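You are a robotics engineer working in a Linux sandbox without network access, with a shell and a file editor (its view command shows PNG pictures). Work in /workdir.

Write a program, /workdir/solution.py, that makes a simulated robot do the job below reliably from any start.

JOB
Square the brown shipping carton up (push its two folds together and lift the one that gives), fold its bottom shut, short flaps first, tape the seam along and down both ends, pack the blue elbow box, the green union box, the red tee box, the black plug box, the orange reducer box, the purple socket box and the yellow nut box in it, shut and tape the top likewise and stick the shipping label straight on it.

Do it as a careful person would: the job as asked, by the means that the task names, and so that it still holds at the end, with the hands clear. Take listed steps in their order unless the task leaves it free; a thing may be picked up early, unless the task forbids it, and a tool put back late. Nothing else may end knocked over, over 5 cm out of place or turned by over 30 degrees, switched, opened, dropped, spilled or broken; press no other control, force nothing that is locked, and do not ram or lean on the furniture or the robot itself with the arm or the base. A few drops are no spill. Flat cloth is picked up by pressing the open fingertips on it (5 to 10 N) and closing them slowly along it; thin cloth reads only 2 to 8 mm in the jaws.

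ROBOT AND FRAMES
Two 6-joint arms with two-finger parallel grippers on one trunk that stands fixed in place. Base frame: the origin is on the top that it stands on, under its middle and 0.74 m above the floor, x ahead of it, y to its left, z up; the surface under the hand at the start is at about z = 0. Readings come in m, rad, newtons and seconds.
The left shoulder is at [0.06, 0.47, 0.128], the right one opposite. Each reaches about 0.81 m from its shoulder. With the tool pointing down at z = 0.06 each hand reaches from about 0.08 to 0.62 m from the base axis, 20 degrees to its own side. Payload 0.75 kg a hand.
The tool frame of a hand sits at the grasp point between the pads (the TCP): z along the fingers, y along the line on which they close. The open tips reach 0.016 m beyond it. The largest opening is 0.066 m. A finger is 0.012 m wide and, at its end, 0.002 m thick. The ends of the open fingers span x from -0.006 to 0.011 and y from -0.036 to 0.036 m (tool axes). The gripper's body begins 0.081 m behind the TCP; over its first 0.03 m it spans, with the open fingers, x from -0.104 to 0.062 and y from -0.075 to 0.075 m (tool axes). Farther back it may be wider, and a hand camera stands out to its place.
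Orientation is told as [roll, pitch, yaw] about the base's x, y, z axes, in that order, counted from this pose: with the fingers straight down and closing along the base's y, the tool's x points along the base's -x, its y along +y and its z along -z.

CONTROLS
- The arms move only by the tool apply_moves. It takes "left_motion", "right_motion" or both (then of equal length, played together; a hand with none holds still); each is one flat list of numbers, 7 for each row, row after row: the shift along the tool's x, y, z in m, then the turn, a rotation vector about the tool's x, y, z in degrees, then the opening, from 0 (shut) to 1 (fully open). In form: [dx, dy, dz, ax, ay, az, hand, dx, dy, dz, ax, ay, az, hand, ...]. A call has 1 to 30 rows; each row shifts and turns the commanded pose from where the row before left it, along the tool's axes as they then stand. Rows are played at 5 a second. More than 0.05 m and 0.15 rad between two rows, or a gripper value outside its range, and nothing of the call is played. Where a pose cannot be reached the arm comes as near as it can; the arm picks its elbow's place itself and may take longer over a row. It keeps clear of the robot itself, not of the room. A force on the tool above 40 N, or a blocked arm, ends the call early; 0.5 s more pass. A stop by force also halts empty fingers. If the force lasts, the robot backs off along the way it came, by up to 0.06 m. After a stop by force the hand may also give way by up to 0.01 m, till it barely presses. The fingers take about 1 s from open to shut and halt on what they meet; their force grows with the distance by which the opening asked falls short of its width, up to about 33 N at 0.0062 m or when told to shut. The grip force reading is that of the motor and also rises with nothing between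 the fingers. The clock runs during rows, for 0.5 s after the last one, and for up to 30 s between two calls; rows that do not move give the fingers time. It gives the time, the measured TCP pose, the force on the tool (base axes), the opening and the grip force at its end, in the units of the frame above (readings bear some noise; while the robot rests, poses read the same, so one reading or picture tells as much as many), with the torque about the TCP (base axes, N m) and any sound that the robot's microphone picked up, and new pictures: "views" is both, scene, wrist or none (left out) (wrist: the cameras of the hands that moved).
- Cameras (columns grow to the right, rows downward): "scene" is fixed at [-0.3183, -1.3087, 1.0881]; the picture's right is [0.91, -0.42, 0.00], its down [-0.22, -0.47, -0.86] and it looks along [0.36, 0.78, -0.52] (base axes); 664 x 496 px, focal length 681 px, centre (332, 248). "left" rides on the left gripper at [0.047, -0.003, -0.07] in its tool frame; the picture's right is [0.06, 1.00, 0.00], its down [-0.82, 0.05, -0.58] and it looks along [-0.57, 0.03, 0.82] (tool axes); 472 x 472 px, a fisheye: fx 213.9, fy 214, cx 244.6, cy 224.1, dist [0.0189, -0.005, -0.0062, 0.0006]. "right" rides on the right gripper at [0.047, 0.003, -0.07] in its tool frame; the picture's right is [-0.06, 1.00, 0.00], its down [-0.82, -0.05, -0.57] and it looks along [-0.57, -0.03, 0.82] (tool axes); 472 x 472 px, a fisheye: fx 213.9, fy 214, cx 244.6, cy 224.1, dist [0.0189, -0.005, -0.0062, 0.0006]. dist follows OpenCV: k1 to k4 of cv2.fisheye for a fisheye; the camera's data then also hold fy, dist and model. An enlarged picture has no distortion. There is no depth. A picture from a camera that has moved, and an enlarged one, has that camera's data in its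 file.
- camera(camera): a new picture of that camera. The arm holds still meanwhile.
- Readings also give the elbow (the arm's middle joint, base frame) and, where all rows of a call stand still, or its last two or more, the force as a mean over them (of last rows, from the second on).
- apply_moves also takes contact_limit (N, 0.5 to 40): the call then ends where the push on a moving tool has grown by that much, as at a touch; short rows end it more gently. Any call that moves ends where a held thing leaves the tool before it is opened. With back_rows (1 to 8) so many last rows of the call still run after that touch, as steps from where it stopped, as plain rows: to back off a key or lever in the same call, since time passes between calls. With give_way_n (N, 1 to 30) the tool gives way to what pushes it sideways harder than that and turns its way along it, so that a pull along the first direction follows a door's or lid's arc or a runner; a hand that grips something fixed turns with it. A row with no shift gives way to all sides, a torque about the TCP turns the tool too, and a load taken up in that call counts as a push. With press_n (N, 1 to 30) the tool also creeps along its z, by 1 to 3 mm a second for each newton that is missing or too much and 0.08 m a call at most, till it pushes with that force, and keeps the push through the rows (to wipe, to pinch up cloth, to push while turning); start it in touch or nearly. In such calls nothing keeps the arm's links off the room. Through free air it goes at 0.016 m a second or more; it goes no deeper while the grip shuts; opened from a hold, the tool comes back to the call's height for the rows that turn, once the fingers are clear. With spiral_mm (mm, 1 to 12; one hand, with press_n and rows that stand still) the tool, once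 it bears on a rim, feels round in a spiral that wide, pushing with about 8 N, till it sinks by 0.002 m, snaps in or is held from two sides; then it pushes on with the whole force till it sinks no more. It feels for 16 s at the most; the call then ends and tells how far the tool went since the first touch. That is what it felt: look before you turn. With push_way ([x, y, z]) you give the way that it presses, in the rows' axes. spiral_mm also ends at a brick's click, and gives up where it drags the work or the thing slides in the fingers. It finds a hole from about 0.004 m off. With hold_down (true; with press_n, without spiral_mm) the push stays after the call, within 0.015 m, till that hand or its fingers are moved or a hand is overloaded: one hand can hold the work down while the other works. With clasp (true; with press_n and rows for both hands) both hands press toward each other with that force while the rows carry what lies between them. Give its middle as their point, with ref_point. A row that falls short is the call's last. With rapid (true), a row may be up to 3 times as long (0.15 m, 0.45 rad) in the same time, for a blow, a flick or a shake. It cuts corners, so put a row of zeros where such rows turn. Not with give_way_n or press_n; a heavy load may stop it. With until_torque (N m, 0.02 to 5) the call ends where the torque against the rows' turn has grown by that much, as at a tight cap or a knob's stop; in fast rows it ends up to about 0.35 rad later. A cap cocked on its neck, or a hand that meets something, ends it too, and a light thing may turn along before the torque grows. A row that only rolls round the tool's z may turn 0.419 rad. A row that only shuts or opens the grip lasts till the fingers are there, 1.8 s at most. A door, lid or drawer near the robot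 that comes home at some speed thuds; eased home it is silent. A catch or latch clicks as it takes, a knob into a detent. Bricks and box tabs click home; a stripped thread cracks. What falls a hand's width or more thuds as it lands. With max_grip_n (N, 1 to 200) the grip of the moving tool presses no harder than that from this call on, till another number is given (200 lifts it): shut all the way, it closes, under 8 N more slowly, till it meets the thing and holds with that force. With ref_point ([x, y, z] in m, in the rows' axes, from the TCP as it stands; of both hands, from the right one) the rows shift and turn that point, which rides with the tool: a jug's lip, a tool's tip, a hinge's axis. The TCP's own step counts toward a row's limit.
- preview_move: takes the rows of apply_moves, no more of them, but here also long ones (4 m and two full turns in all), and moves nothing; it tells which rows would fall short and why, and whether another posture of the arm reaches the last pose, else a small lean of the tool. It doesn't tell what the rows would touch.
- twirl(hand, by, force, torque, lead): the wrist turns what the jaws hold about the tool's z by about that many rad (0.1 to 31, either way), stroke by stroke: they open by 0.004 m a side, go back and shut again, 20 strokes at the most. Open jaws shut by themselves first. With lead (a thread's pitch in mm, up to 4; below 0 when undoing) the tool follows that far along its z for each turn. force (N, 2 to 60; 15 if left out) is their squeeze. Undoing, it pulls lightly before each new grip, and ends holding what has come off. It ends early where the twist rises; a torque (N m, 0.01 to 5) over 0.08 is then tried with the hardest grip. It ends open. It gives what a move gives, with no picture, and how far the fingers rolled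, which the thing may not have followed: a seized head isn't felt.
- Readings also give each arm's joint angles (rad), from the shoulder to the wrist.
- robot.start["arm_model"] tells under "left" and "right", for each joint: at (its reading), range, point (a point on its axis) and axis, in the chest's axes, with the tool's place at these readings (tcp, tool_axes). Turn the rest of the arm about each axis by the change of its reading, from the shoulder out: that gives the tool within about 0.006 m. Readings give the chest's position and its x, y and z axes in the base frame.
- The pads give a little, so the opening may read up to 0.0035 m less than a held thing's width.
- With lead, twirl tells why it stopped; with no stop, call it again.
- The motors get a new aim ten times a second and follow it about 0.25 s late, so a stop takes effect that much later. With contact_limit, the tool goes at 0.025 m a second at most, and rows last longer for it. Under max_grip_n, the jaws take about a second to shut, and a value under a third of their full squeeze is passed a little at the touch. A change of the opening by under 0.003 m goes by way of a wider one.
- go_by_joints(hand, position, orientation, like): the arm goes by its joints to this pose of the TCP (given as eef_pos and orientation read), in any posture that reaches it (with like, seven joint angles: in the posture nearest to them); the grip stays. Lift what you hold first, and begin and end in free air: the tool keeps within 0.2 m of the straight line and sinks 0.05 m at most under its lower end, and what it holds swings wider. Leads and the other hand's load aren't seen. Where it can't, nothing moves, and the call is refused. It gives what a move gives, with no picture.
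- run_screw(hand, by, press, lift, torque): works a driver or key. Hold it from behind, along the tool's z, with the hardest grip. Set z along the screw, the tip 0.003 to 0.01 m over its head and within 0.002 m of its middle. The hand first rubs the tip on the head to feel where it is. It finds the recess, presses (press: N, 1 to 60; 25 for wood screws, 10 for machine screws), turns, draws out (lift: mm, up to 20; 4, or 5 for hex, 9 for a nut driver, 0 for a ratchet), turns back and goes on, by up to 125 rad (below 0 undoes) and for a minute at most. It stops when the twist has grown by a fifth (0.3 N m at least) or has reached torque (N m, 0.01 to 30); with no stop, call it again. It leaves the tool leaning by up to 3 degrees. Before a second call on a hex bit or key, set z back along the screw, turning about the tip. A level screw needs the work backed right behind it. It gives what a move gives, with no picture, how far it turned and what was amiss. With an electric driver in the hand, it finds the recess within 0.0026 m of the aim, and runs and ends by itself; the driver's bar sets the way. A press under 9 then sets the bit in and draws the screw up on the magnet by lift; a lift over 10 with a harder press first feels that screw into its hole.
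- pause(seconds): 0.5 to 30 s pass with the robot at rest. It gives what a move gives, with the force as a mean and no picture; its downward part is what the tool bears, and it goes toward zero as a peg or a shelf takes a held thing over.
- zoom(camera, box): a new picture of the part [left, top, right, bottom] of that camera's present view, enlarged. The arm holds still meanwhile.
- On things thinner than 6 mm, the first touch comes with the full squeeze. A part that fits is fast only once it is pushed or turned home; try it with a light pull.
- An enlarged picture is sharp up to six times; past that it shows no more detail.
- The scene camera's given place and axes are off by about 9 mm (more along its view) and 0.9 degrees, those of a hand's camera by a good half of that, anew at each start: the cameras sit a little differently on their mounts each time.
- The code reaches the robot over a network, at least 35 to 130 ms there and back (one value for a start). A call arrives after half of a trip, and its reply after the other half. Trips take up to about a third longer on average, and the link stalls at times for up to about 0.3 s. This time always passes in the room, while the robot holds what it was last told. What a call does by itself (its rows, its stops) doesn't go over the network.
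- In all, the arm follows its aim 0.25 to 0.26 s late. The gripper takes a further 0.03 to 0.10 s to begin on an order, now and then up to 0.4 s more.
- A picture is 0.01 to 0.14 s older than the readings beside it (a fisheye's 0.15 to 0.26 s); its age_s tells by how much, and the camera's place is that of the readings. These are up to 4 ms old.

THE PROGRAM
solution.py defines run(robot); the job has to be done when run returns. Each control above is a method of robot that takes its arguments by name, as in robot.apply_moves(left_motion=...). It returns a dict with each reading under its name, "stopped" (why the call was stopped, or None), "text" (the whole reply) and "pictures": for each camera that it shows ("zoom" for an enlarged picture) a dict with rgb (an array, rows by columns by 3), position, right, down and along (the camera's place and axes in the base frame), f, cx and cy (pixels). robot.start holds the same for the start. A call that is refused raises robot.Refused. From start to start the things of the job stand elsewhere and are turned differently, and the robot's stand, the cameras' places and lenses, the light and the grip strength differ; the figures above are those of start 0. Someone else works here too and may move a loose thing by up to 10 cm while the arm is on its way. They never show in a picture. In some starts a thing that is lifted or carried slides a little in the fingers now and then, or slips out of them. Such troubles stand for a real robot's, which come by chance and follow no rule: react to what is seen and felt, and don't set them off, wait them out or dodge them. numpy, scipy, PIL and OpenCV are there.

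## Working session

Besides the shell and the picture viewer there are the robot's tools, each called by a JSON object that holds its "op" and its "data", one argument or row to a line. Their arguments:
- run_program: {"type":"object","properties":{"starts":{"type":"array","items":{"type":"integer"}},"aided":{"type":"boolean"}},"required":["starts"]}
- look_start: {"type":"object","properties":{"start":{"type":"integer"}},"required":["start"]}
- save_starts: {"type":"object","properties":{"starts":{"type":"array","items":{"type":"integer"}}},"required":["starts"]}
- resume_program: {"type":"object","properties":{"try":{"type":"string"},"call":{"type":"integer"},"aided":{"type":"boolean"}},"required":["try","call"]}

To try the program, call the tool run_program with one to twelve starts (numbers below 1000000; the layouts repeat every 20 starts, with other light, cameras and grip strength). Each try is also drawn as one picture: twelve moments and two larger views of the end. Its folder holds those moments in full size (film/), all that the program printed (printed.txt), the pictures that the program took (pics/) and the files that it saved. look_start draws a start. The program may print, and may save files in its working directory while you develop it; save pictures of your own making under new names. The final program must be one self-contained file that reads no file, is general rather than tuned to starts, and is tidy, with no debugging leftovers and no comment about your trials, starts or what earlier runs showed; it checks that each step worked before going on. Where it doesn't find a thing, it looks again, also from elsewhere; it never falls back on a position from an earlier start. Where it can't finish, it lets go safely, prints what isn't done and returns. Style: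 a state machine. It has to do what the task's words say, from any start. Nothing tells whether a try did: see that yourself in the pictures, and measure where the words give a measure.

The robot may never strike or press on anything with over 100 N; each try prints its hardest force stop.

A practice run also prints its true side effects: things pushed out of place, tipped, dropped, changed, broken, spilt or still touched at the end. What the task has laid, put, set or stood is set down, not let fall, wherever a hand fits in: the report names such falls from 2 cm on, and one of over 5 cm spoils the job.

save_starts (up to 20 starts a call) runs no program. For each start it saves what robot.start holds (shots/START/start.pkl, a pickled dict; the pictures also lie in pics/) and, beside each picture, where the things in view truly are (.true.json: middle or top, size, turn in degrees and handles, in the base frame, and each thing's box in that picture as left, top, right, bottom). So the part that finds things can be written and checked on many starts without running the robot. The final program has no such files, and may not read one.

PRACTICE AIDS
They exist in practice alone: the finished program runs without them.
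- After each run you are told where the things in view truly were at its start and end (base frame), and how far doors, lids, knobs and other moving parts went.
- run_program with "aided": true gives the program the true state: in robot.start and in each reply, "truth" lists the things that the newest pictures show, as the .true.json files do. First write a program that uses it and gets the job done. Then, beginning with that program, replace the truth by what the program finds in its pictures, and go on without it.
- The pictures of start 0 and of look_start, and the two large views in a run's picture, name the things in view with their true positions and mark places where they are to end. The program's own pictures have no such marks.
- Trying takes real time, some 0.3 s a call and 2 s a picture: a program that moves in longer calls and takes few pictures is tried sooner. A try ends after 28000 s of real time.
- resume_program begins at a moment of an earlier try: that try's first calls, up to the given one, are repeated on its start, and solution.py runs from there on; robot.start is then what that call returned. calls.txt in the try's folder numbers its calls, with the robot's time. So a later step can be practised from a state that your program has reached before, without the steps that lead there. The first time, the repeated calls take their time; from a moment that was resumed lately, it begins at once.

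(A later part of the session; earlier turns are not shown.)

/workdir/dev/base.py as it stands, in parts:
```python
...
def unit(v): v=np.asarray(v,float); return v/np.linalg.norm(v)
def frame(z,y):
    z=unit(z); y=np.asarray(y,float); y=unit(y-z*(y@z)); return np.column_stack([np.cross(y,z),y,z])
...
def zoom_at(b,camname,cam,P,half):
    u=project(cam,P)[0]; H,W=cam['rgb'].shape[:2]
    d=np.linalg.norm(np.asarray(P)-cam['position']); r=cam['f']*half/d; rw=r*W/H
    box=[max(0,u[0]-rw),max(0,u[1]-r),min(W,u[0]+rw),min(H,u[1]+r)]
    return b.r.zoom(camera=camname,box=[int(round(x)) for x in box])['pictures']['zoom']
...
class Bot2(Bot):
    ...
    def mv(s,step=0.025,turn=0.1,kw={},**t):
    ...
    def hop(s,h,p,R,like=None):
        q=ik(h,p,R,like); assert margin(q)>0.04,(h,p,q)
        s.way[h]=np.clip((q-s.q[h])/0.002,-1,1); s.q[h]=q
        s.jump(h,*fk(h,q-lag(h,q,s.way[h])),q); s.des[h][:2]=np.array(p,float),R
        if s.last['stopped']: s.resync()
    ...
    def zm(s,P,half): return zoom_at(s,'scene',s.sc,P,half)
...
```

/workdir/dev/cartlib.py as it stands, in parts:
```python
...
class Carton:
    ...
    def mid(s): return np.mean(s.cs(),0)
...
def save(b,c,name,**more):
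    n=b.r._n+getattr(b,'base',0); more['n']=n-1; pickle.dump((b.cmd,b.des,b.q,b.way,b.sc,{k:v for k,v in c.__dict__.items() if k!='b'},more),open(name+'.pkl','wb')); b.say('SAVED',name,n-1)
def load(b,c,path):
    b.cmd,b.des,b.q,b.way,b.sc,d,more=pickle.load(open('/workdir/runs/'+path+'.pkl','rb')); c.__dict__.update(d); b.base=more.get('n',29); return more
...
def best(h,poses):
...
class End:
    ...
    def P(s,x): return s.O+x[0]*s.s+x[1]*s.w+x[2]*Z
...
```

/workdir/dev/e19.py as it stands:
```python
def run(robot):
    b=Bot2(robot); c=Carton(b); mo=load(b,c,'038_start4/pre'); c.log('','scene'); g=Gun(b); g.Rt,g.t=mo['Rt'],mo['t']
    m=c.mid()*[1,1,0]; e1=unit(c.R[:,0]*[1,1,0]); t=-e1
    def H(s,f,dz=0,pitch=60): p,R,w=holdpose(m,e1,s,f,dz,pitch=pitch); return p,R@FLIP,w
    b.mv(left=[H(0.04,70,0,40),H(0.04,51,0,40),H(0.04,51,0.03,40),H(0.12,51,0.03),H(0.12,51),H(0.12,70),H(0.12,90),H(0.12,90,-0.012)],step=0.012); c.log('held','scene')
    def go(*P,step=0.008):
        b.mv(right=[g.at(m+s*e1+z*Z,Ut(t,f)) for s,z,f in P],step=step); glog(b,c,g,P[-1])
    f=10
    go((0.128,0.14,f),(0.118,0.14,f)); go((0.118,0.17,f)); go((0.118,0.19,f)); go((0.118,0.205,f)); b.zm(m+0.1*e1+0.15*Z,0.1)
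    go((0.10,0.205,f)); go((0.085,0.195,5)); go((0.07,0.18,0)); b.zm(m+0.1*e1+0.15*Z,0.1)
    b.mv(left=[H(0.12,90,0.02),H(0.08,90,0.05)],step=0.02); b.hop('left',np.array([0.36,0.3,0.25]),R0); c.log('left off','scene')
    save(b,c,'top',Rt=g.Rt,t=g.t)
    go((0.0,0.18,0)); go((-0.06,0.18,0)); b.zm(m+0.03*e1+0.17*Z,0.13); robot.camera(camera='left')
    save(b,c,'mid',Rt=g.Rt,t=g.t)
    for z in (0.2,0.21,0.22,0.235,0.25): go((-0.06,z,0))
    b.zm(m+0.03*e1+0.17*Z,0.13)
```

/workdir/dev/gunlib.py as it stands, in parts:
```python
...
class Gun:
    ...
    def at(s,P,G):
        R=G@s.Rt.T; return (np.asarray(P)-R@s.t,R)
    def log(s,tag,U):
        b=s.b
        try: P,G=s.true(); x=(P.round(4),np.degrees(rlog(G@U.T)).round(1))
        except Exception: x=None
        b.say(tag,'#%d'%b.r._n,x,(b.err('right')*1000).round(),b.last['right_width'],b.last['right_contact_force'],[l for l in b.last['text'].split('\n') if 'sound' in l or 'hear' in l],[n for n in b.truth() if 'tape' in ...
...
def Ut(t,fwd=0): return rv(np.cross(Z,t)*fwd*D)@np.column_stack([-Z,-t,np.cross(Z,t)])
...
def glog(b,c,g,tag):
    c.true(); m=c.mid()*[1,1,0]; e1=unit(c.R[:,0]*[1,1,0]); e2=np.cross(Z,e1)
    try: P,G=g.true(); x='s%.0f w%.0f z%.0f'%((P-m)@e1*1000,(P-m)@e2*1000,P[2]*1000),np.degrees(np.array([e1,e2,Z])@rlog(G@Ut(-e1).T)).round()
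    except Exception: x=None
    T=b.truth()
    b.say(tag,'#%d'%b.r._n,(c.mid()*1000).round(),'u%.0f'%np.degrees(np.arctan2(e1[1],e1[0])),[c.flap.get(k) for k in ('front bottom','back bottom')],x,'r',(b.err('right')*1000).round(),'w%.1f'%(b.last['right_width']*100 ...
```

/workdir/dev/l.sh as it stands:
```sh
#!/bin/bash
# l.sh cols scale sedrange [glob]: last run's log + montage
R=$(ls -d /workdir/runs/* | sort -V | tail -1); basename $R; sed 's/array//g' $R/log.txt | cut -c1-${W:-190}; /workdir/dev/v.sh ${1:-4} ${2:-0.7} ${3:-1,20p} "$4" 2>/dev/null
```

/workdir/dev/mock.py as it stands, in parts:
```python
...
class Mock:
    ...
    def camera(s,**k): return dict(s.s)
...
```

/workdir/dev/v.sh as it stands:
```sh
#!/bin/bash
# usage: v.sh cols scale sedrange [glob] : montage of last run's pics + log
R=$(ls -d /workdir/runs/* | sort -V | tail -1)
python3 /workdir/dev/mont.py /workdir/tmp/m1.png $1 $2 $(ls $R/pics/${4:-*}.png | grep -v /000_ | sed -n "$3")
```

```bash
cd /workdir; dev/l.sh 3 0.8 '2,9p'
```

```text
040_start4
 #2 mid [310 -27 126] u-49/0 v [ 0. -0. -1.] a90 bB90 fB89 lB89 | l[-1 -4 13] F[ 0  0 14] r[ 0  3 -6] F[0 0 2] 
held #5 mid [331 -12 126] u-54/-0 v [-0. -0. -1.] a90 bB53 fB73 lB88 rB88 | l[ 4 -1 16] F[ 2 -9 22] r[ -1   3 -11] F[-2 -2 -1] 
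(0.118, 0.14, 10) #6 [331. -12. 126.] u-54 [73.6, 53.1] ('s127 w-15 z135', ([ -0., -11.,   5.])) r [ 5. -3. -5.] w21.5 l [ 4. -0. 16.] [] []
(0.118, 0.17, 10) #7 [331. -12. 126.] u-55 [73.6, 53.1] ('s127 w-15 z161', ([ -1., -13.,   4.])) r [  3.   1. -10.] w21.5 l [ 4. -0. 16.] [] []
(0.118, 0.19, 10) #8 [331. -12. 126.] u-55 [73.6, 53.1] ('s121 w-14 z184', ([  0., -12.,   4.])) r [ 1.  0. -6.] w21.5 l [ 4. -0. 16.] [] []
(0.118, 0.205, 10) #9 [331. -12. 126.] u-55 [73.6, 53.1] ('s120 w-16 z198', ([ -0., -11.,   5.])) r [ 2.  1. -9.] w21.5 l [ 4. -0. 16.] [] []
(0.1, 0.205, 10) #11 [331. -12. 126.] u-55 [73.6, 53.1] ('s120 w-13 z202', ([  1., -14.,   4.])) r [ 7. -5. -4.] w22.0 l [ 4. -0. 16.] [] []
(0.085, 0.195, 5) #12 [331. -12. 126.] u-55 [73.6, 53.1] ('s118 w-12 z191', ([  1., -13.,   4.])) r [ 7. -5. -5.] w22.2 l [ 4. -0. 16.] [] []
(0.07, 0.18, 0) #13 [331. -12. 126.] u-55 [73.6, 53.1] ('s126 w-14 z179', ([  0., -14.,   3.])) r [ 7. -5. -0.] w23.7 l [ 4. -0. 16.] [] []
left off #17 mid [279  65 127] u-55/-0 v [ 0.  0. -1.] a90 bB51 lB87 rB87 | l[-1  0  0] F[12 -7  4] r[  2   1 -10] F[-1  1  0] 
SAVED top 96
(0.0, 0.18, 0) #18 [257.  94. 127.] u-56 [51.5, 51.5] ('s128 w-24 z171', ([-1.,  0.,  7.])) r [ 2.  1. -8.] w21.8 l [-1.  0. -0.] [] []
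(-0.06, 0.18, 0) #19 [224. 142. 126.] u-59 [51.4, 51.4] ('s129 w-24 z170', ([-1., -0.,  9.])) r [ 1.  1. -8.] w21.8 l [-1.  1. -0.] [] []
SAVED mid 100
(-0.06, 0.2, 0) #22 [223. 142. 127.] u-59 [51.4, 51.4] ('s124 w-24 z189', ([-1.,  0., 10.])) r [ -1.   4. -10.] w21.8 l [-2.  1. -0.] [] []
(-0.06, 0.21, 0) #23 [223. 142. 127.] u-59 [51.4, 51.4] ('s125 w-25 z197', ([-2., -0., 10.])) r [ -1.   4. -12.] w21.8 l [-2.  1. -0.] [] []
(-0.06, 0.22, 0) #24 [223. 142. 127.] u-59 [51.4, 51.4] ('s123 w-23 z209', ([-1.,  0., 10.])) r [-2.  4. -9.] w21.8 l [-2.  1. -0.] [] []
(-0.06, 0.235, 0) #25 [223. 142. 127.] u-59 [51.4, 51.4] ('s124 w-24 z224', ([-1., -0.,  9.])) r [ -2.   5. -10.] w21.8 l [-2.  1. -0.] [] []
(-0.06, 0.25, 0) #26 [223. 142. 127.] u-59 [51.4, 51.4] ('s124 w-24 z241', ([-1.,  0., 10.])) r [-1.  3. -8.] w21.8 l [-2.  1. -0.] [] []
```

View /workdir/tmp/m1.png

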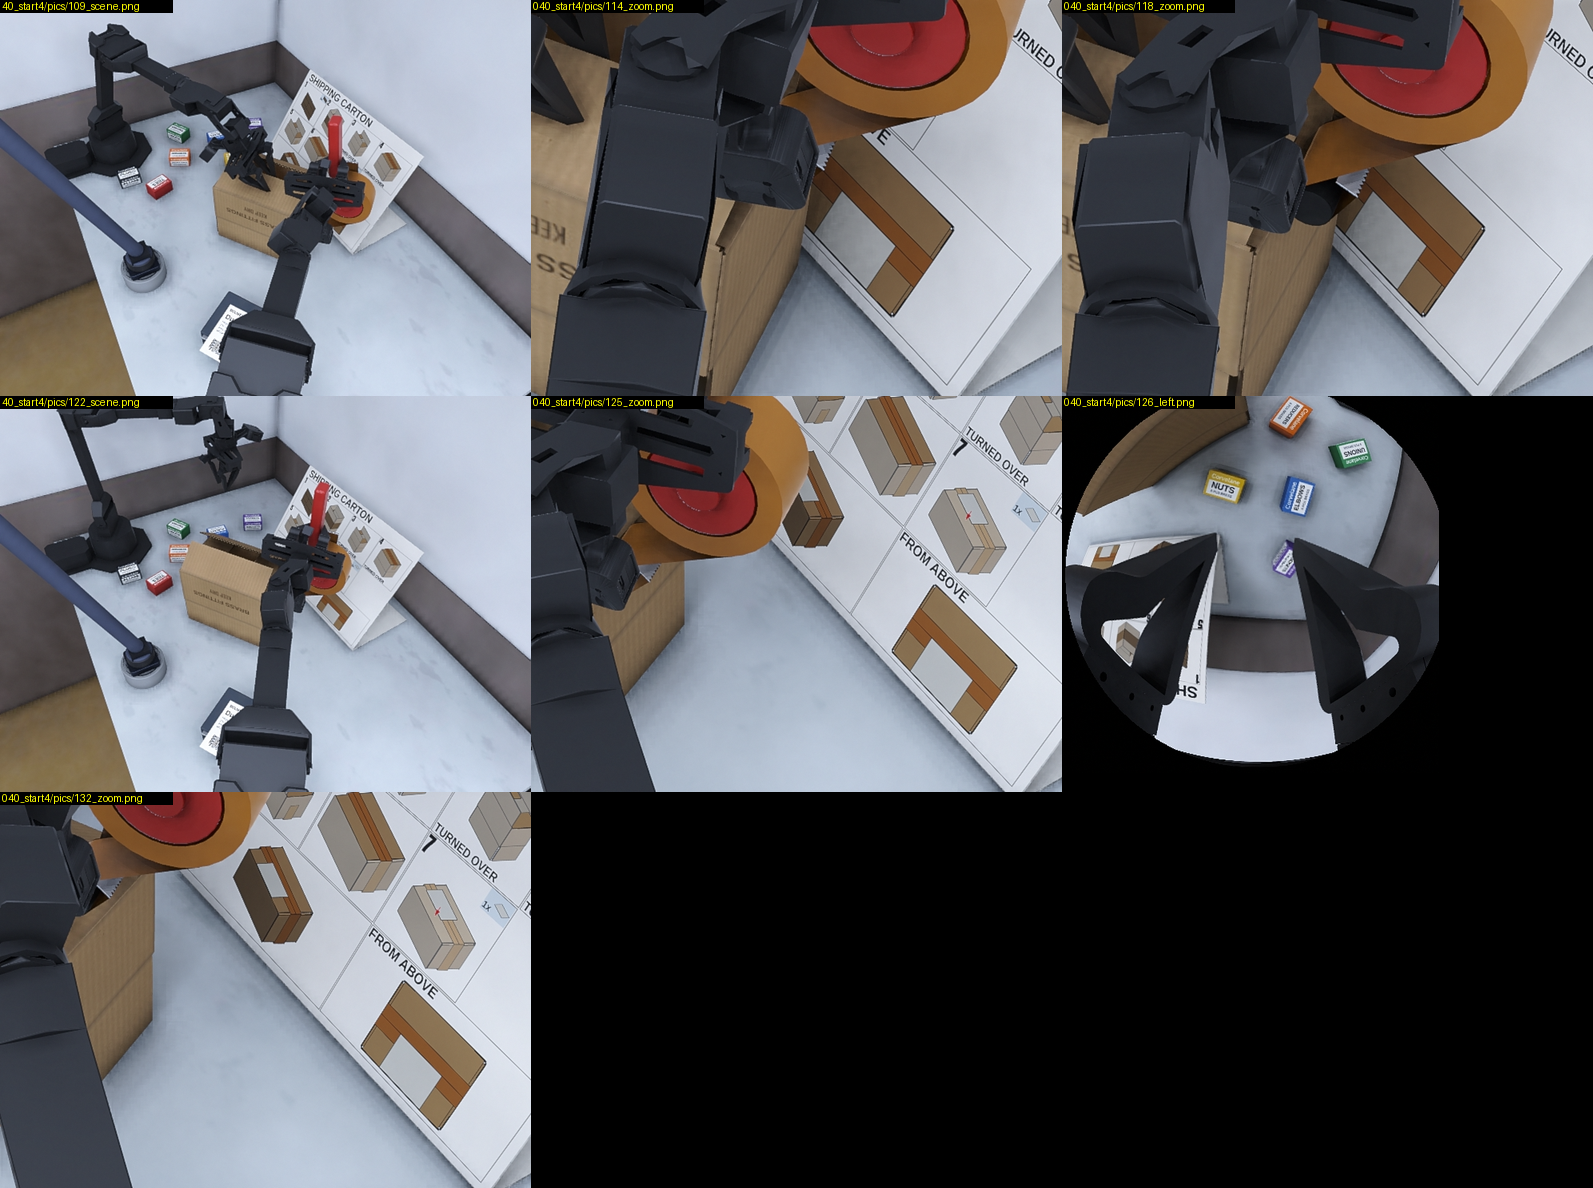

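```bash
cd /workdir; python3 - <<'E'
s=open('dev/e19.py').read()
a=s.index("    b.mv(left=[H(0.04,70"); e=s.index("    def go")
s=s[:a]+'''    for k,w in enumerate(([H(0.04,70,0,40),H(0.04,51,0,40),H(0.04,51,0.03,40)],[H(0.12,51,0.03)],[H(0.12,51)],[H(0.12,70)],[H(0.12,90),H(0.12,90,-0.012)])):
        b.mv(left=w,step=0.012); c.log(k,'left')
        if k in (1,2): m=c.mid()*[1,1,0]; b.zm(m+0.2*Z,0.1)
    m=c.mid()*[1,1,0]
    if min(c.flap['front bottom'],c.flap['back bottom'])<85: return
'''+s[e:]
open('dev/e19.py','w').write(s)
E
cat dev/base.py dev/cartlib.py dev/gunlib.py dev/e19.py > solution.py
```

```text
(no output)
```

{"op": "resume_program", "data": {
  "try": "038_start4",
  "call": 80,
  "aided": true
}}

```text
start 4: the program ran to its end; ended at 191 s after 14 calls; force stops 0; side effects: order carton front bottom is still touched; oc gun is still touched; order carton back bottom is still touched; picture: runs/041_start4/film.png
truly, at the start (base frame, m): brown shipping carton middle [0.308, 0.052, 0.002], turned -83.0 degrees; blue elbow box middle [0.357, 0.365, 0.018], turned 173.0 degrees; brown shipping carton inside top [0.263, 0.047, 0.079], turned -83.0 degrees; green union box middle [0.259, 0.45, 0.018], turned -59.0 degrees; red tee box middle [0.125, 0.249, 0.018], turned -162.0 degrees; black plug box middle [0.062, 0.328, 0.018], turned -2.0 degrees; orange reducer box middle [0.221, 0.338, 0.018], turned -26.0 degrees; purple socket box middle [0.484, 0.371, 0.018], turned -23.0 degrees; yellow nut box middle [0.349, 0.243, 0.018], turned 74.0 degrees; shipping label middle [0.102, -0.268, 0.075], turned -58.0 degrees; red tape gun middle [0.375, -0.471, 0.029], turned -7.0 degrees; label feeder middle [0.124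, -0.254, 0.038], turned -58.0 degrees; brown shipping carton right wall middle [0.329, -0.132, 0.004], turned to 2.0 degrees (shut 90.0, open 0.0); brown shipping carton right top flap middle [0.413, -0.122, 0.004], turned to -0.0 degrees (shut 90.0, open 0.0); brown shipping carton right bottom flap middle [0.245, -0.141, 0.004], turned to -0.0 degrees (shut 90.0, open 0.0); brown shipping carton back wall middle [0.325, -0.097, 0.011], turned to 178.0 degrees (shut 90.0, open 0.0)
truly, at the end (base frame, m): brown shipping carton middle [0.269, -0.057, 0.126], turned -54.0 degrees; blue elbow box middle [0.357, 0.365, 0.018], turned 173.0 degrees; brown shipping carton inside top [0.331, -0.012, 0.171], turned -54.0 degrees; green union box middle [0.259, 0.45, 0.018], turned -59.0 degrees; red tee box middle [0.125, 0.249, 0.018], turned -162.0 degrees; black plug box middle [0.062, 0.328, 0.018], turned -2.0 degrees; orange reducer box middle [0.221, 0.338, 0.018], turned -26.0 degrees; purple socket box middle [0.484, 0.371, 0.018], turned -23.0 degrees; yellow nut box middle [0.349, 0.243, 0.018], turned 74.0 degrees; shipping label middle [0.102, -0.268, 0.075], turned -58.0 degrees; brown shipping carton front bottom flap middle [0.299, -0.036, 0.188], turned to 73.6 degrees (shut 90.0, open 0.0); brown shipping carton back bottom flap middle [0.369, 0.015, 0.2], turned to 52.7 degrees (shut 90.0, open 0.0); red tape gun middle [0.422, -0.159, 0.259], turned -68.0 degrees; brown shipping carton right bottom flap middle [0.374, -0.072, 0.174], turned to 88.7 degrees (shut 90.0, open 0.0); brown shipping carton left bottom flap middle [0.288, 0.048, 0.174], turned to 88.6 degrees (shut 90.0, open 0.0); brown shipping carton back wall middle [0.393, 0.033, 0.126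], turned to 89.9 degrees (shut 90.0, open 0.0)
truly, parts that move: brown shipping carton right wall turns from 90 (shut) to 0 (open) degrees: 2 at the start, 2 to 89.9 on the way, 89.9 at the end; brown shipping carton right top flap turns from 90 (shut) to 0 (open) degrees: -0 at the start, -0 to -0 on the way, -0 at the end; brown shipping carton right bottom flap turns from 90 (shut) to 0 (open) degrees: -0 at the start, -0 to 88.7 on the way, 88.7 at the end; brown shipping carton back wall turns from 90 (shut) to 0 (open) degrees: 178 at the start, 89.9 to 178 on the way, 89.9 at the end; brown shipping carton left bottom flap turns from 90 (shut) to 0 (open) degrees: 89.7 at the start, 87.1 to 90 on the way, 88.6 at the end; brown shipping carton left wall turns from 90 (shut) to 0 (open) degrees: 89.9 at the start, 89.9 to 89.9 on the way, 89.9 at the end; brown shipping carton front bottom flap turns from 90 (shut) to 0 (open) degrees: 89.1 at the start, 51.8 to 89.4 on the way, 73.6 at the end; brown shipping carton back bottom flap turns from 90 (shut) to 0 (open) degrees: 90 at the start, 51.6 to 90.3 on the way, 52.7 at the end
```

```bash
cd /workdir; dev/l.sh 4 0.7 '2,13p'
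```

```text
041_start4
 #2 mid [310 -27 126] u-49/0 v [ 0. -0. -1.] a90 bB90 fB89 lB89 | l[-1 -4 13] F[ 0  0 14] r[ 0  3 -6] F[0 0 2] 
0 #5 mid [332 -10 127] u-54/-0 v [-0.  0. -1.] a90 bB51 fB51 lB87 rB87 | l[-1  1 -1] F[ 1 -1 -8] r[ -1   3 -10] F[-2 -2  0] 
1 #7 mid [331 -10 127] u-54/0 v [-0. -0. -1.] a90 bB51 fB51 lB87 rB87 | l[-1  2 -1] F[-9 18 -9] r[ -1   3 -10] F[-1 -3  0] 
2 #10 mid [331 -10 127] u-53/0 v [ 0. -0. -1.] a90 bB51 fB51 lB87 rB87 | l[1 1 0] F[  8 -21   7] r[ -1   3 -11] F[-2 -2  0] 
3 #13 mid [331 -10 127] u-53/0 v [ 0. -0. -1.] a90 bB51 fB51 lB87 rB87 | l[2 0 2] F[  7 -18   6] r[ -1   3 -11] F[-2 -2 -1] 
4 #15 mid [331 -12 126] u-54/-0 v [-0.  0. -1.] a90 bB52 fB73 lB88 rB88 | l[ 4 -1 17] F[ 1 -6 20] r[  0   3 -11] F[-2 -1 -1] 
```

View /workdir/tmp/m1.png

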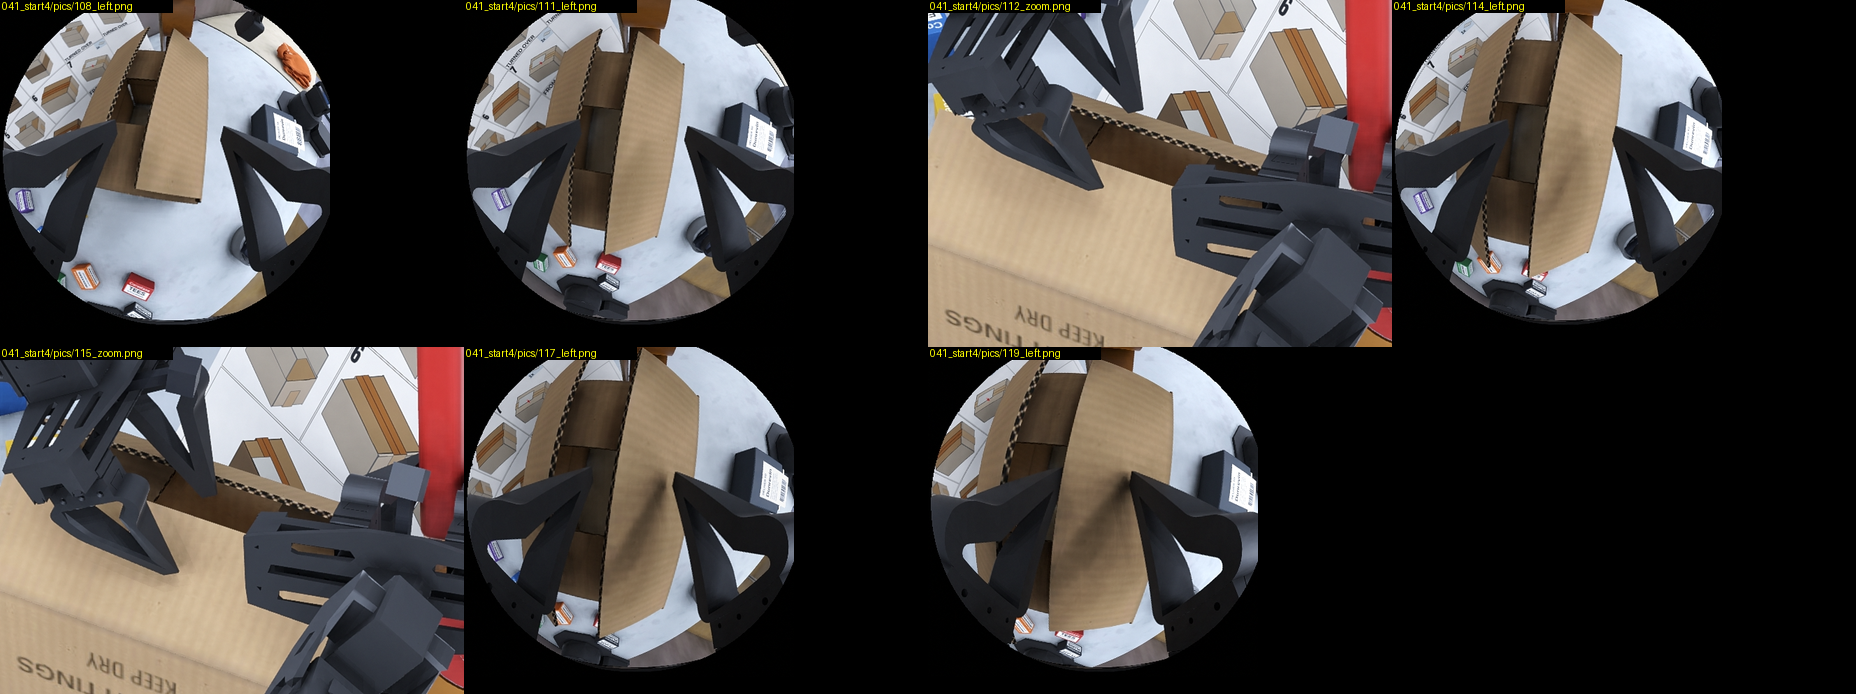

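```bash
cd /workdir; sed -i 's/return p,R@FLIP,w/return p,R,w/; s/c.log(k,.left.)/c.log(k)/; s/; b.zm(m+0.2\*Z,0.1)$//' dev/e19.py; cat dev/base.py dev/cartlib.py dev/gunlib.py dev/e19.py > solution.py
```

```text
(no output)
```

{"op": "resume_program", "data": {
  "try": "038_start4",
  "call": 80,
  "aided": true
}}

```text
start 4: the program ran to its end; ended at 207 s after 28 calls; force stops 0; side effects: oc gun is still touched; picture: runs/042_start4/film.png
truly, at the start (base frame, m): brown shipping carton middle [0.308, 0.052, 0.002], turned -83.0 degrees; blue elbow box middle [0.357, 0.365, 0.018], turned 173.0 degrees; brown shipping carton inside top [0.263, 0.047, 0.079], turned -83.0 degrees; green union box middle [0.259, 0.45, 0.018], turned -59.0 degrees; red tee box middle [0.125, 0.249, 0.018], turned -162.0 degrees; black plug box middle [0.062, 0.328, 0.018], turned -2.0 degrees; orange reducer box middle [0.221, 0.338, 0.018], turned -26.0 degrees; purple socket box middle [0.484, 0.371, 0.018], turned -23.0 degrees; yellow nut box middle [0.349, 0.243, 0.018], turned 74.0 degrees; shipping label middle [0.102, -0.268, 0.075], turned -58.0 degrees; red tape gun middle [0.375, -0.471, 0.029], turned -7.0 degrees; label feeder middle [0.124, -0.254, 0.038], turned -58.0 degrees; brown shipping carton right wall middle [0.329, -0.132, 0.004], turned to 2.0 degrees (shut 90.0, open 0.0); brown shipping carton right top flap middle [0.413, -0.122, 0.004], turned to -0.0 degrees (shut 90.0, open 0.0); brown shipping carton right bottom flap middle [0.245, -0.141, 0.004], turned to -0.0 degrees (shut 90.0, open 0.0); brown shipping carton back wall middle [0.325, -0.097, 0.011], turned to 178.0 degrees (shut 90.0, open 0.0)
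truly, at the end (base frame, m): brown shipping carton middle [0.252, -0.077, 0.127], turned -49.0 degrees; blue elbow box middle [0.357, 0.365, 0.018], turned 173.0 degrees; brown shipping carton inside top [0.31, -0.026, 0.171], turned -49.0 degrees; green union box middle [0.259, 0.45, 0.018], turned -59.0 degrees; red tee box middle [0.125, 0.249, 0.018], turned -162.0 degrees; black plug box middle [0.062, 0.328, 0.018], turned -2.0 degrees; orange reducer box middle [0.221, 0.338, 0.018], turned -26.0 degrees; purple socket box middle [0.484, 0.371, 0.018], turned -23.0 degrees; yellow nut box middle [0.349, 0.243, 0.018], turned 74.0 degrees; shipping label middle [0.102, -0.268, 0.075], turned -58.0 degrees; red tape gun middle [0.3, -0.013, 0.383], turned -162.0 degrees; brown shipping carton back bottom flap middle [0.339, -0.001, 0.177], turned to 90.3 degrees (shut 90.0, open 0.0); brown shipping carton front bottom flap middle [0.281, -0.052, 0.177], turned to 90.3 degrees (shut 90.0, open 0.0); brown shipping carton left bottom flap middle [0.262, 0.029, 0.173], turned to 90.0 degrees (shut 90.0, open 0.0); brown shipping carton right bottom flap middle [0.358, -0.082, 0.173], turned to 90.0 degrees (shut 90.0, open 0.0); brown shipping carton left wall middle [0.237, 0.058, 0.127], turned to 89.9 degrees (shut 90.0, open 0.0)
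truly, parts that move: brown shipping carton right wall turns from 90 (shut) to 0 (open) degrees: 2 at the start, 2 to 89.9 on the way, 89.9 at the end; brown shipping carton right top flap turns from 90 (shut) to 0 (open) degrees: -0 at the start, -0 to -0 on the way, -0 at the end; brown shipping carton right bottom flap turns from 90 (shut) to 0 (open) degrees: -0 at the start, -0 to 90 on the way, 90 at the end; brown shipping carton back wall turns from 90 (shut) to 0 (open) degrees: 178 at the start, 90.1 to 178 on the way, 90.1 at the end; brown shipping carton left bottom flap turns from 90 (shut) to 0 (open) degrees: 89.7 at the start, 87.1 to 90 on the way, 90 at the end; brown shipping carton left wall turns from 90 (shut) to 0 (open) degrees: 89.9 at the start, 89.9 to 89.9 on the way, 89.9 at the end; brown shipping carton front bottom flap turns from 90 (shut) to 0 (open) degrees: 89.1 at the start, 51.7 to 90.3 on the way, 90.3 at the end; brown shipping carton back bottom flap turns from 90 (shut) to 0 (open) degrees: 90 at the start, 51.7 to 90.3 on the way, 90.3 at the end
```

```bash
cd /workdir; dev/l.sh 3 0.7 '2,13p' | tail -n +7
```

```text
4 #7 mid [310 -27 126] u-49/-0 v [-0.  0. -1.] a90 bB88 fB87 lB89 rB89 | l[ 3 -1 13] F[ 1 -4 13] r[ -1   3 -10] F[-2 -2  1] 
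(0.118, 0.14, 10) #8 [310. -27. 126.] u-49 [88.4, 89.1] ('s128 w-3 z133', ([ -1., -12.,  -1.])) r [ 4. -2. -6.] w21.5 l [ 3. -0. 12.] [] []
(0.118, 0.17, 10) #9 [310. -27. 126.] u-49 [88.9, 89.6] ('s128 w-1 z160', ([ -1., -12.,  -0.])) r [  4.   0. -10.] w21.5 l [ 3. -0. 11.] [] []
(0.118, 0.19, 10) #10 [310. -27. 126.] u-49 [89.3, 89.9] ('s120 w1 z185', ([ -0., -11.,  -2.])) r [ 2.  1. -6.] w21.5 l [ 3. -0. 11.] [] []
(0.118, 0.205, 10) #11 [310. -27. 126.] u-49 [89.5, 90.0] ('s113 w0 z197', ([ -1., -10.,   0.])) r [ 1.  4. -9.] w21.5 l [ 3. -0. 11.] [] []
(0.1, 0.205, 10) #13 [310. -27. 126.] u-49 [89.6, 90.0] ('s97 w1 z199', ([ -0., -10.,  -0.])) r [ 2.  0. -6.] w21.5 l [ 3. -0. 11.] [] []
(0.085, 0.195, 5) #14 [310. -27. 126.] u-49 [89.9, 90.0] ('s83 w1 z191', ([-0., -5., -2.])) r [ 1.  1. -6.] w21.5 l [ 3. -0. 11.] [] []
(0.07, 0.18, 0) #15 [310. -26. 126.] u-49 [90.3, 90.3] ('s67 w3 z191', ([ 1.,  1., -1.])) r [ 3. -2.  7.] w21.5 l [ 3. -0. 10.] ['heard: rip'] []
left off #19 mid [310 -26 126] u-49/-0 v [-0.  0. -1.] a90 bB90 fB90 lB90 rB90 | l[-1  0  0] F[12 -8  6] r[ 3 -2  7] F[ 5  5 11] 
SAVED top 98
(0.0, 0.18, 0) #20 [310. -26. 126.] u-49 [90.3, 90.3] ('s-4 w0 z190', ([-0.,  2., -1.])) r [ 1. -3.  8.] w21.5 l [-1.  1. -1.] ['heard: rip, rip'] []
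(-0.06, 0.18, 0) #21 [310. -27. 126.] u-49 [90.3, 90.3] ('s-65 w2 z190', ([-0.,  2., -0.])) r [ 1. -2.  9.] w21.5 l [-1.  1. -1.] ['heard: rip'] []
SAVED mid 102
(-0.06, 0.2, 0) #24 [310. -27. 127.] u-49 [90.3, 90.3] ('s-65 w-6 z197', ([-2.,  1., -0.])) r [-0. -1. -4.] w21.5 l [-2.  1. -1.] [] []
(-0.06, 0.21, 0) #25 [310. -26. 127.] u-49 [90.3, 90.3] ('s-65 w-4 z207', ([-2.,  1., -0.])) r [-0.  0. -4.] w21.5 l [-2.  1. -1.] [] []
(-0.06, 0.22, 0) #26 [310. -26. 127.] u-49 [90.3, 90.3] ('s-65 w-2 z217', ([-1.,  1., -1.])) r [-1.  0. -4.] w21.5 l [-2.  1. -1.] [] []
(-0.06, 0.235, 0) #27 [310. -26. 127.] u-49 [90.3, 90.3] ('s-66 w-5 z232', ([-2.,  1., -1.])) r [-1.  0. -4.] w21.5 l [-2.  1. -1.] [] []
(-0.06, 0.25, 0) #28 [310. -26. 127.] u-49 [90.3, 90.3] ('s-68 w-4 z242', ([-2.,  1.,  0.])) r [-1.  3. -9.] w21.5 l [-2.  1. -1.] [] []
```

View /workdir/tmp/m1.png

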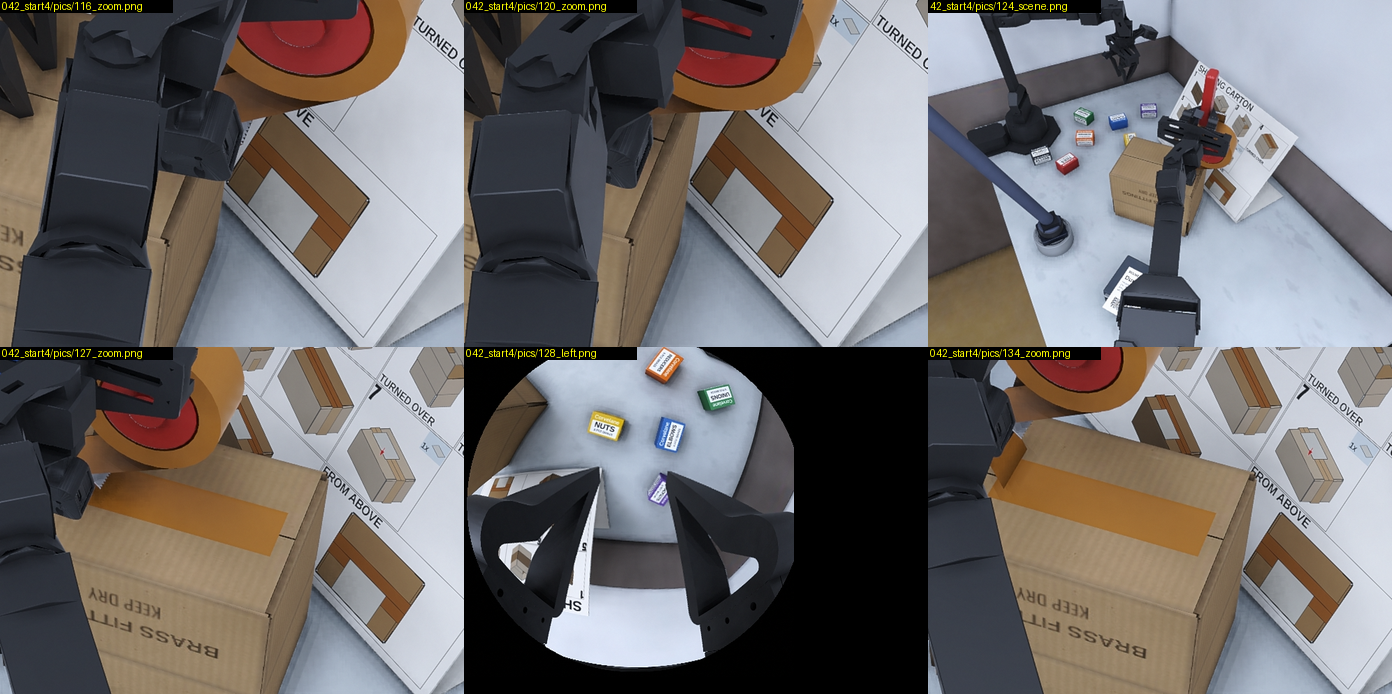

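```bash
cd /workdir
cat > dev/e20.py <<'E'
def lookat(b,h,C,P,up=Z):
    a=unit(np.asarray(P)-C); y=unit(np.cross(a,up)); dn=np.cross(a,y); z=0.82*a-0.57*dn; R=frame(z,y)
    return np.asarray(C)-R@[0.047,0,-0.07],R
def run(robot):
    b=Bot2(robot); c=Carton(b); mo=load(b,c,'042_start4/mid'); c.log('','scene'); g=Gun(b); g.Rt,g.t=mo['Rt'],mo['t']
    m=c.mid()*[1,1,0]; e1=unit(c.R[:,0]*[1,1,0]); t=-e1; E=m-0.114*e1+0.16*Z
    p,R=lookat(b,'left',np.array([0.33,0.3,0.3]),E-0.12*Z); mg,F,q=best('left',[(p,R)]); b.hop('left',p,R); cam=robot.camera(camera='left')['pictures']['left']
    def go(*P,step=0.008,z=0):
        b.mv(right=[g.at(m+s*e1+z*Z,Ut(t,f)) for s,z,f in P],step=step,turn=0.07); glog(b,c,g,P[-1])
        if z: zoom_at(b,'left',cam,E,0.1)
    go((-0.095,0.18,10)); go((-0.11,0.182,20),z=1); go((-0.125,0.19,30)); go((-0.135,0.18,45),z=1); go((-0.128,0.16,50)); go((-0.122,0.14,50)); go((-0.122,0.118,50),z=1)
    save(b,c,'wall',Rt=g.Rt,t=g.t)
    for f in (44,38,32,26,20):
        go((-0.124,0.118,f),z=f in(38,26))
        if 'snap' in b.last['text']: break
    go((-0.16,0.125,f+10),z=1); go((-0.17,0.22,f+10),z=1,step=0.02)
E
cat dev/base.py dev/cartlib.py dev/gunlib.py dev/e20.py > solution.py
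```

```text
(no output)
```

{"op": "resume_program", "data": {
  "try": "042_start4",
  "call": 102,
  "aided": true
}}

```text
start 4: the program ran to its end; ended at 228 s after 24 calls; force stops 0; side effects: oc gun is still touched; picture: runs/043_start4/film.png
truly, at the start (base frame, m): brown shipping carton middle [0.308, 0.052, 0.002], turned -83.0 degrees; blue elbow box middle [0.357, 0.365, 0.018], turned 173.0 degrees; brown shipping carton inside top [0.263, 0.047, 0.079], turned -83.0 degrees; green union box middle [0.259, 0.45, 0.018], turned -59.0 degrees; red tee box middle [0.125, 0.249, 0.018], turned -162.0 degrees; black plug box middle [0.062, 0.328, 0.018], turned -2.0 degrees; orange reducer box middle [0.221, 0.338, 0.018], turned -26.0 degrees; purple socket box middle [0.484, 0.371, 0.018], turned -23.0 degrees; yellow nut box middle [0.349, 0.243, 0.018], turned 74.0 degrees; shipping label middle [0.102, -0.268, 0.075], turned -58.0 degrees; red tape gun middle [0.375, -0.471, 0.029], turned -7.0 degrees; label feeder middle [0.124, -0.254, 0.038], turned -58.0 degrees; brown shipping carton right wall middle [0.329, -0.132, 0.004], turned to 2.0 degrees (shut 90.0, open 0.0); brown shipping carton right top flap middle [0.413, -0.122, 0.004], turned to -0.0 degrees (shut 90.0, open 0.0); brown shipping carton right bottom flap middle [0.245, -0.141, 0.004], turned to -0.0 degrees (shut 90.0, open 0.0); brown shipping carton back wall middle [0.325, -0.097, 0.011], turned to 178.0 degrees (shut 90.0, open 0.0)
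truly, at the end (base frame, m): brown shipping carton middle [0.272, -0.104, 0.127], turned -52.0 degrees; blue elbow box middle [0.357, 0.365, 0.018], turned 173.0 degrees; brown shipping carton inside top [0.333, -0.056, 0.171], turned -52.0 degrees; green union box middle [0.259, 0.45, 0.018], turned -59.0 degrees; red tee box middle [0.125, 0.249, 0.018], turned -162.0 degrees; black plug box middle [0.062, 0.328, 0.018], turned -2.0 degrees; orange reducer box middle [0.221, 0.338, 0.018], turned -26.0 degrees; purple socket box middle [0.484, 0.371, 0.018], turned -23.0 degrees; yellow nut box middle [0.349, 0.243, 0.018], turned 74.0 degrees; shipping label middle [0.102, -0.268, 0.075], turned -58.0 degrees; red tape gun middle [0.18, 0.132, 0.351], turned -53.0 degrees; brown shipping carton left wall middle [0.264, 0.032, 0.127], turned to 89.9 degrees (shut 90.0, open 0.0); brown shipping carton left bottom flap middle [0.287, 0.002, 0.173], turned to 89.9 degrees (shut 90.0, open 0.0); brown shipping carton back bottom flap middle [0.363, -0.032, 0.177], turned to 90.2 degrees (shut 90.0, open 0.0); brown shipping carton back wall middle [0.393, -0.009, 0.127], turned to 90.1 degrees (shut 90.0, open 0.0); brown shipping carton left top flap middle [0.264, 0.032, 0.042], turned to 0.0 degrees (shut 90.0, open 0.0)
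truly, parts that move: brown shipping carton right wall turns from 90 (shut) to 0 (open) degrees: 2 at the start, 2 to 89.9 on the way, 89.9 at the end; brown shipping carton right top flap turns from 90 (shut) to 0 (open) degrees: -0 at the start, -0 to -0 on the way, -0 at the end; brown shipping carton right bottom flap turns from 90 (shut) to 0 (open) degrees: -0 at the start, -0 to 90 on the way, 90 at the end; brown shipping carton back wall turns from 90 (shut) to 0 (open) degrees: 178 at the start, 90.1 to 178 on the way, 90.1 at the end; brown shipping carton left bottom flap turns from 90 (shut) to 0 (open) degrees: 89.7 at the start, 87.1 to 90 on the way, 89.9 at the end; brown shipping carton left wall turns from 90 (shut) to 0 (open) degrees: 89.9 at the start, 89.9 to 89.9 on the way, 89.9 at the end; brown shipping carton front bottom flap turns from 90 (shut) to 0 (open) degrees: 89.1 at the start, 51.7 to 90.3 on the way, 90.2 at the end; brown shipping carton back bottom flap turns from 90 (shut) to 0 (open) degrees: 90 at the start, 51.7 to 90.3 on the way, 90.2 at the end
```

```bash
cd /workdir; dev/l.sh 4 0.8 '2,13p'
```

```text
043_start4
 #2 mid [310 -27 126] u-49/0 v [ 0. -0. -1.] a90 bB90 fB90 lB90 rB90 | l[-2  1 -1] F[10 -6  2] r[ 1 -2  9] F[ -1 -12   2] 
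(-0.095, 0.18, 10) #5 [310. -27. 126.] u-49 [90.3, 90.3] ('s-93 w2 z190', ([ -0., -10.,  -1.])) r [ 2. -4. 12.] w21.7 l [-1.  1. -1.] ['heard: rip, rip'] []
(-0.11, 0.182, 20) #6 [308. -24. 129.] u-49 [90.3, 90.3] ('s-99 w2 z191', ([ -0., -22.,  -1.])) r [ 2. -3. 12.] w21.7 l [-1.  1. -2.] [] []
(-0.125, 0.19, 30) #8 [302. -17. 136.] u-49 [90.3, 90.3] ('s-111 w0 z190', ([ -1., -31.,  -0.])) r [-1.  0.  4.] w21.7 l [-1.  1. -2.] [] []
(-0.135, 0.18, 45) #9 [310. -26. 127.] u-49 [90.3, 90.3] ('s-139 w-2 z160', ([ -2., -45.,  -0.])) r [ -1.   2. -11.] w21.7 l [-1.  1. -2.] [] []
(-0.128, 0.16, 50) #11 [310. -26. 127.] u-49 [90.3, 90.3] ('s-129 w-2 z138', ([ -2., -50.,   0.])) r [  0.   2. -12.] w21.7 l [-1.  1. -2.] [] []
(-0.122, 0.14, 50) #12 [311. -28. 127.] u-50 [90.3, 90.3] ('s-127 w-4 z114', ([ -3., -50.,   1.])) r [ -1.   3. -16.] w21.7 l [-1.  1. -2.] [] []
(-0.122, 0.118, 50) #13 [313. -30. 127.] u-50 [90.3, 90.3] ('s-126 w-2 z97', ([ -2., -50.,   0.])) r [  1.   1. -11.] w21.7 l [-1.  1. -2.] [] []
SAVED wall 115
(-0.124, 0.118, 44) #15 [313. -30. 127.] u-50 [90.3, 90.3] ('s-129 w-6 z94', ([ -3., -44.,   0.])) r [  0.   2. -17.] w21.7 l [-1.  1. -3.] [] []
(-0.124, 0.118, 38) #16 [316. -35. 127.] u-50 [90.3, 90.3] ('s-137 w-7 z95', ([ -3., -38.,   1.])) r [ -1.   3. -15.] w21.7 l [-1.  1. -3.] [] []
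(-0.124, 0.118, 32) #18 [322. -42. 127.] u-51 [90.2, 90.2] ('s-147 w-7 z97', ([ -3., -32.,   1.])) r [  0.   3. -14.] w21.7 l [-1.  1. -3.] [] []
(-0.124, 0.118, 26) #19 [327. -49. 127.] u-51 [90.2, 90.2] ('s-153 w-9 z100', ([ -3., -27.,   2.])) r [ -0.   3. -14.] w21.7 l [-1.  1. -3.] [] []
(-0.124, 0.118, 20) #21 [333. -56. 127.] u-52 [90.2, 90.2] ('s-164 w-12 z101', ([ -3., -20.,   3.])) r [ -1.   3. -13.] w21.7 l [-1.  1. -3.] ['heard: snap'] []
(-0.16, 0.125, 30) #22 [333. -56. 127.] u-52 [90.2, 90.2] ('s-201 w-14 z108', ([ -2., -30.,   3.])) r [ -2.   2. -11.] w21.7 l [-1.  1. -3.] [] []
(-0.17, 0.22, 30) #24 [333. -56. 127.] u-52 [90.2, 90.2] ('s-213 w-8 z204', ([ -1., -31.,   3.])) r [ -1.   4. -12.] w21.7 l [-1.  1. -3.] [] []
```

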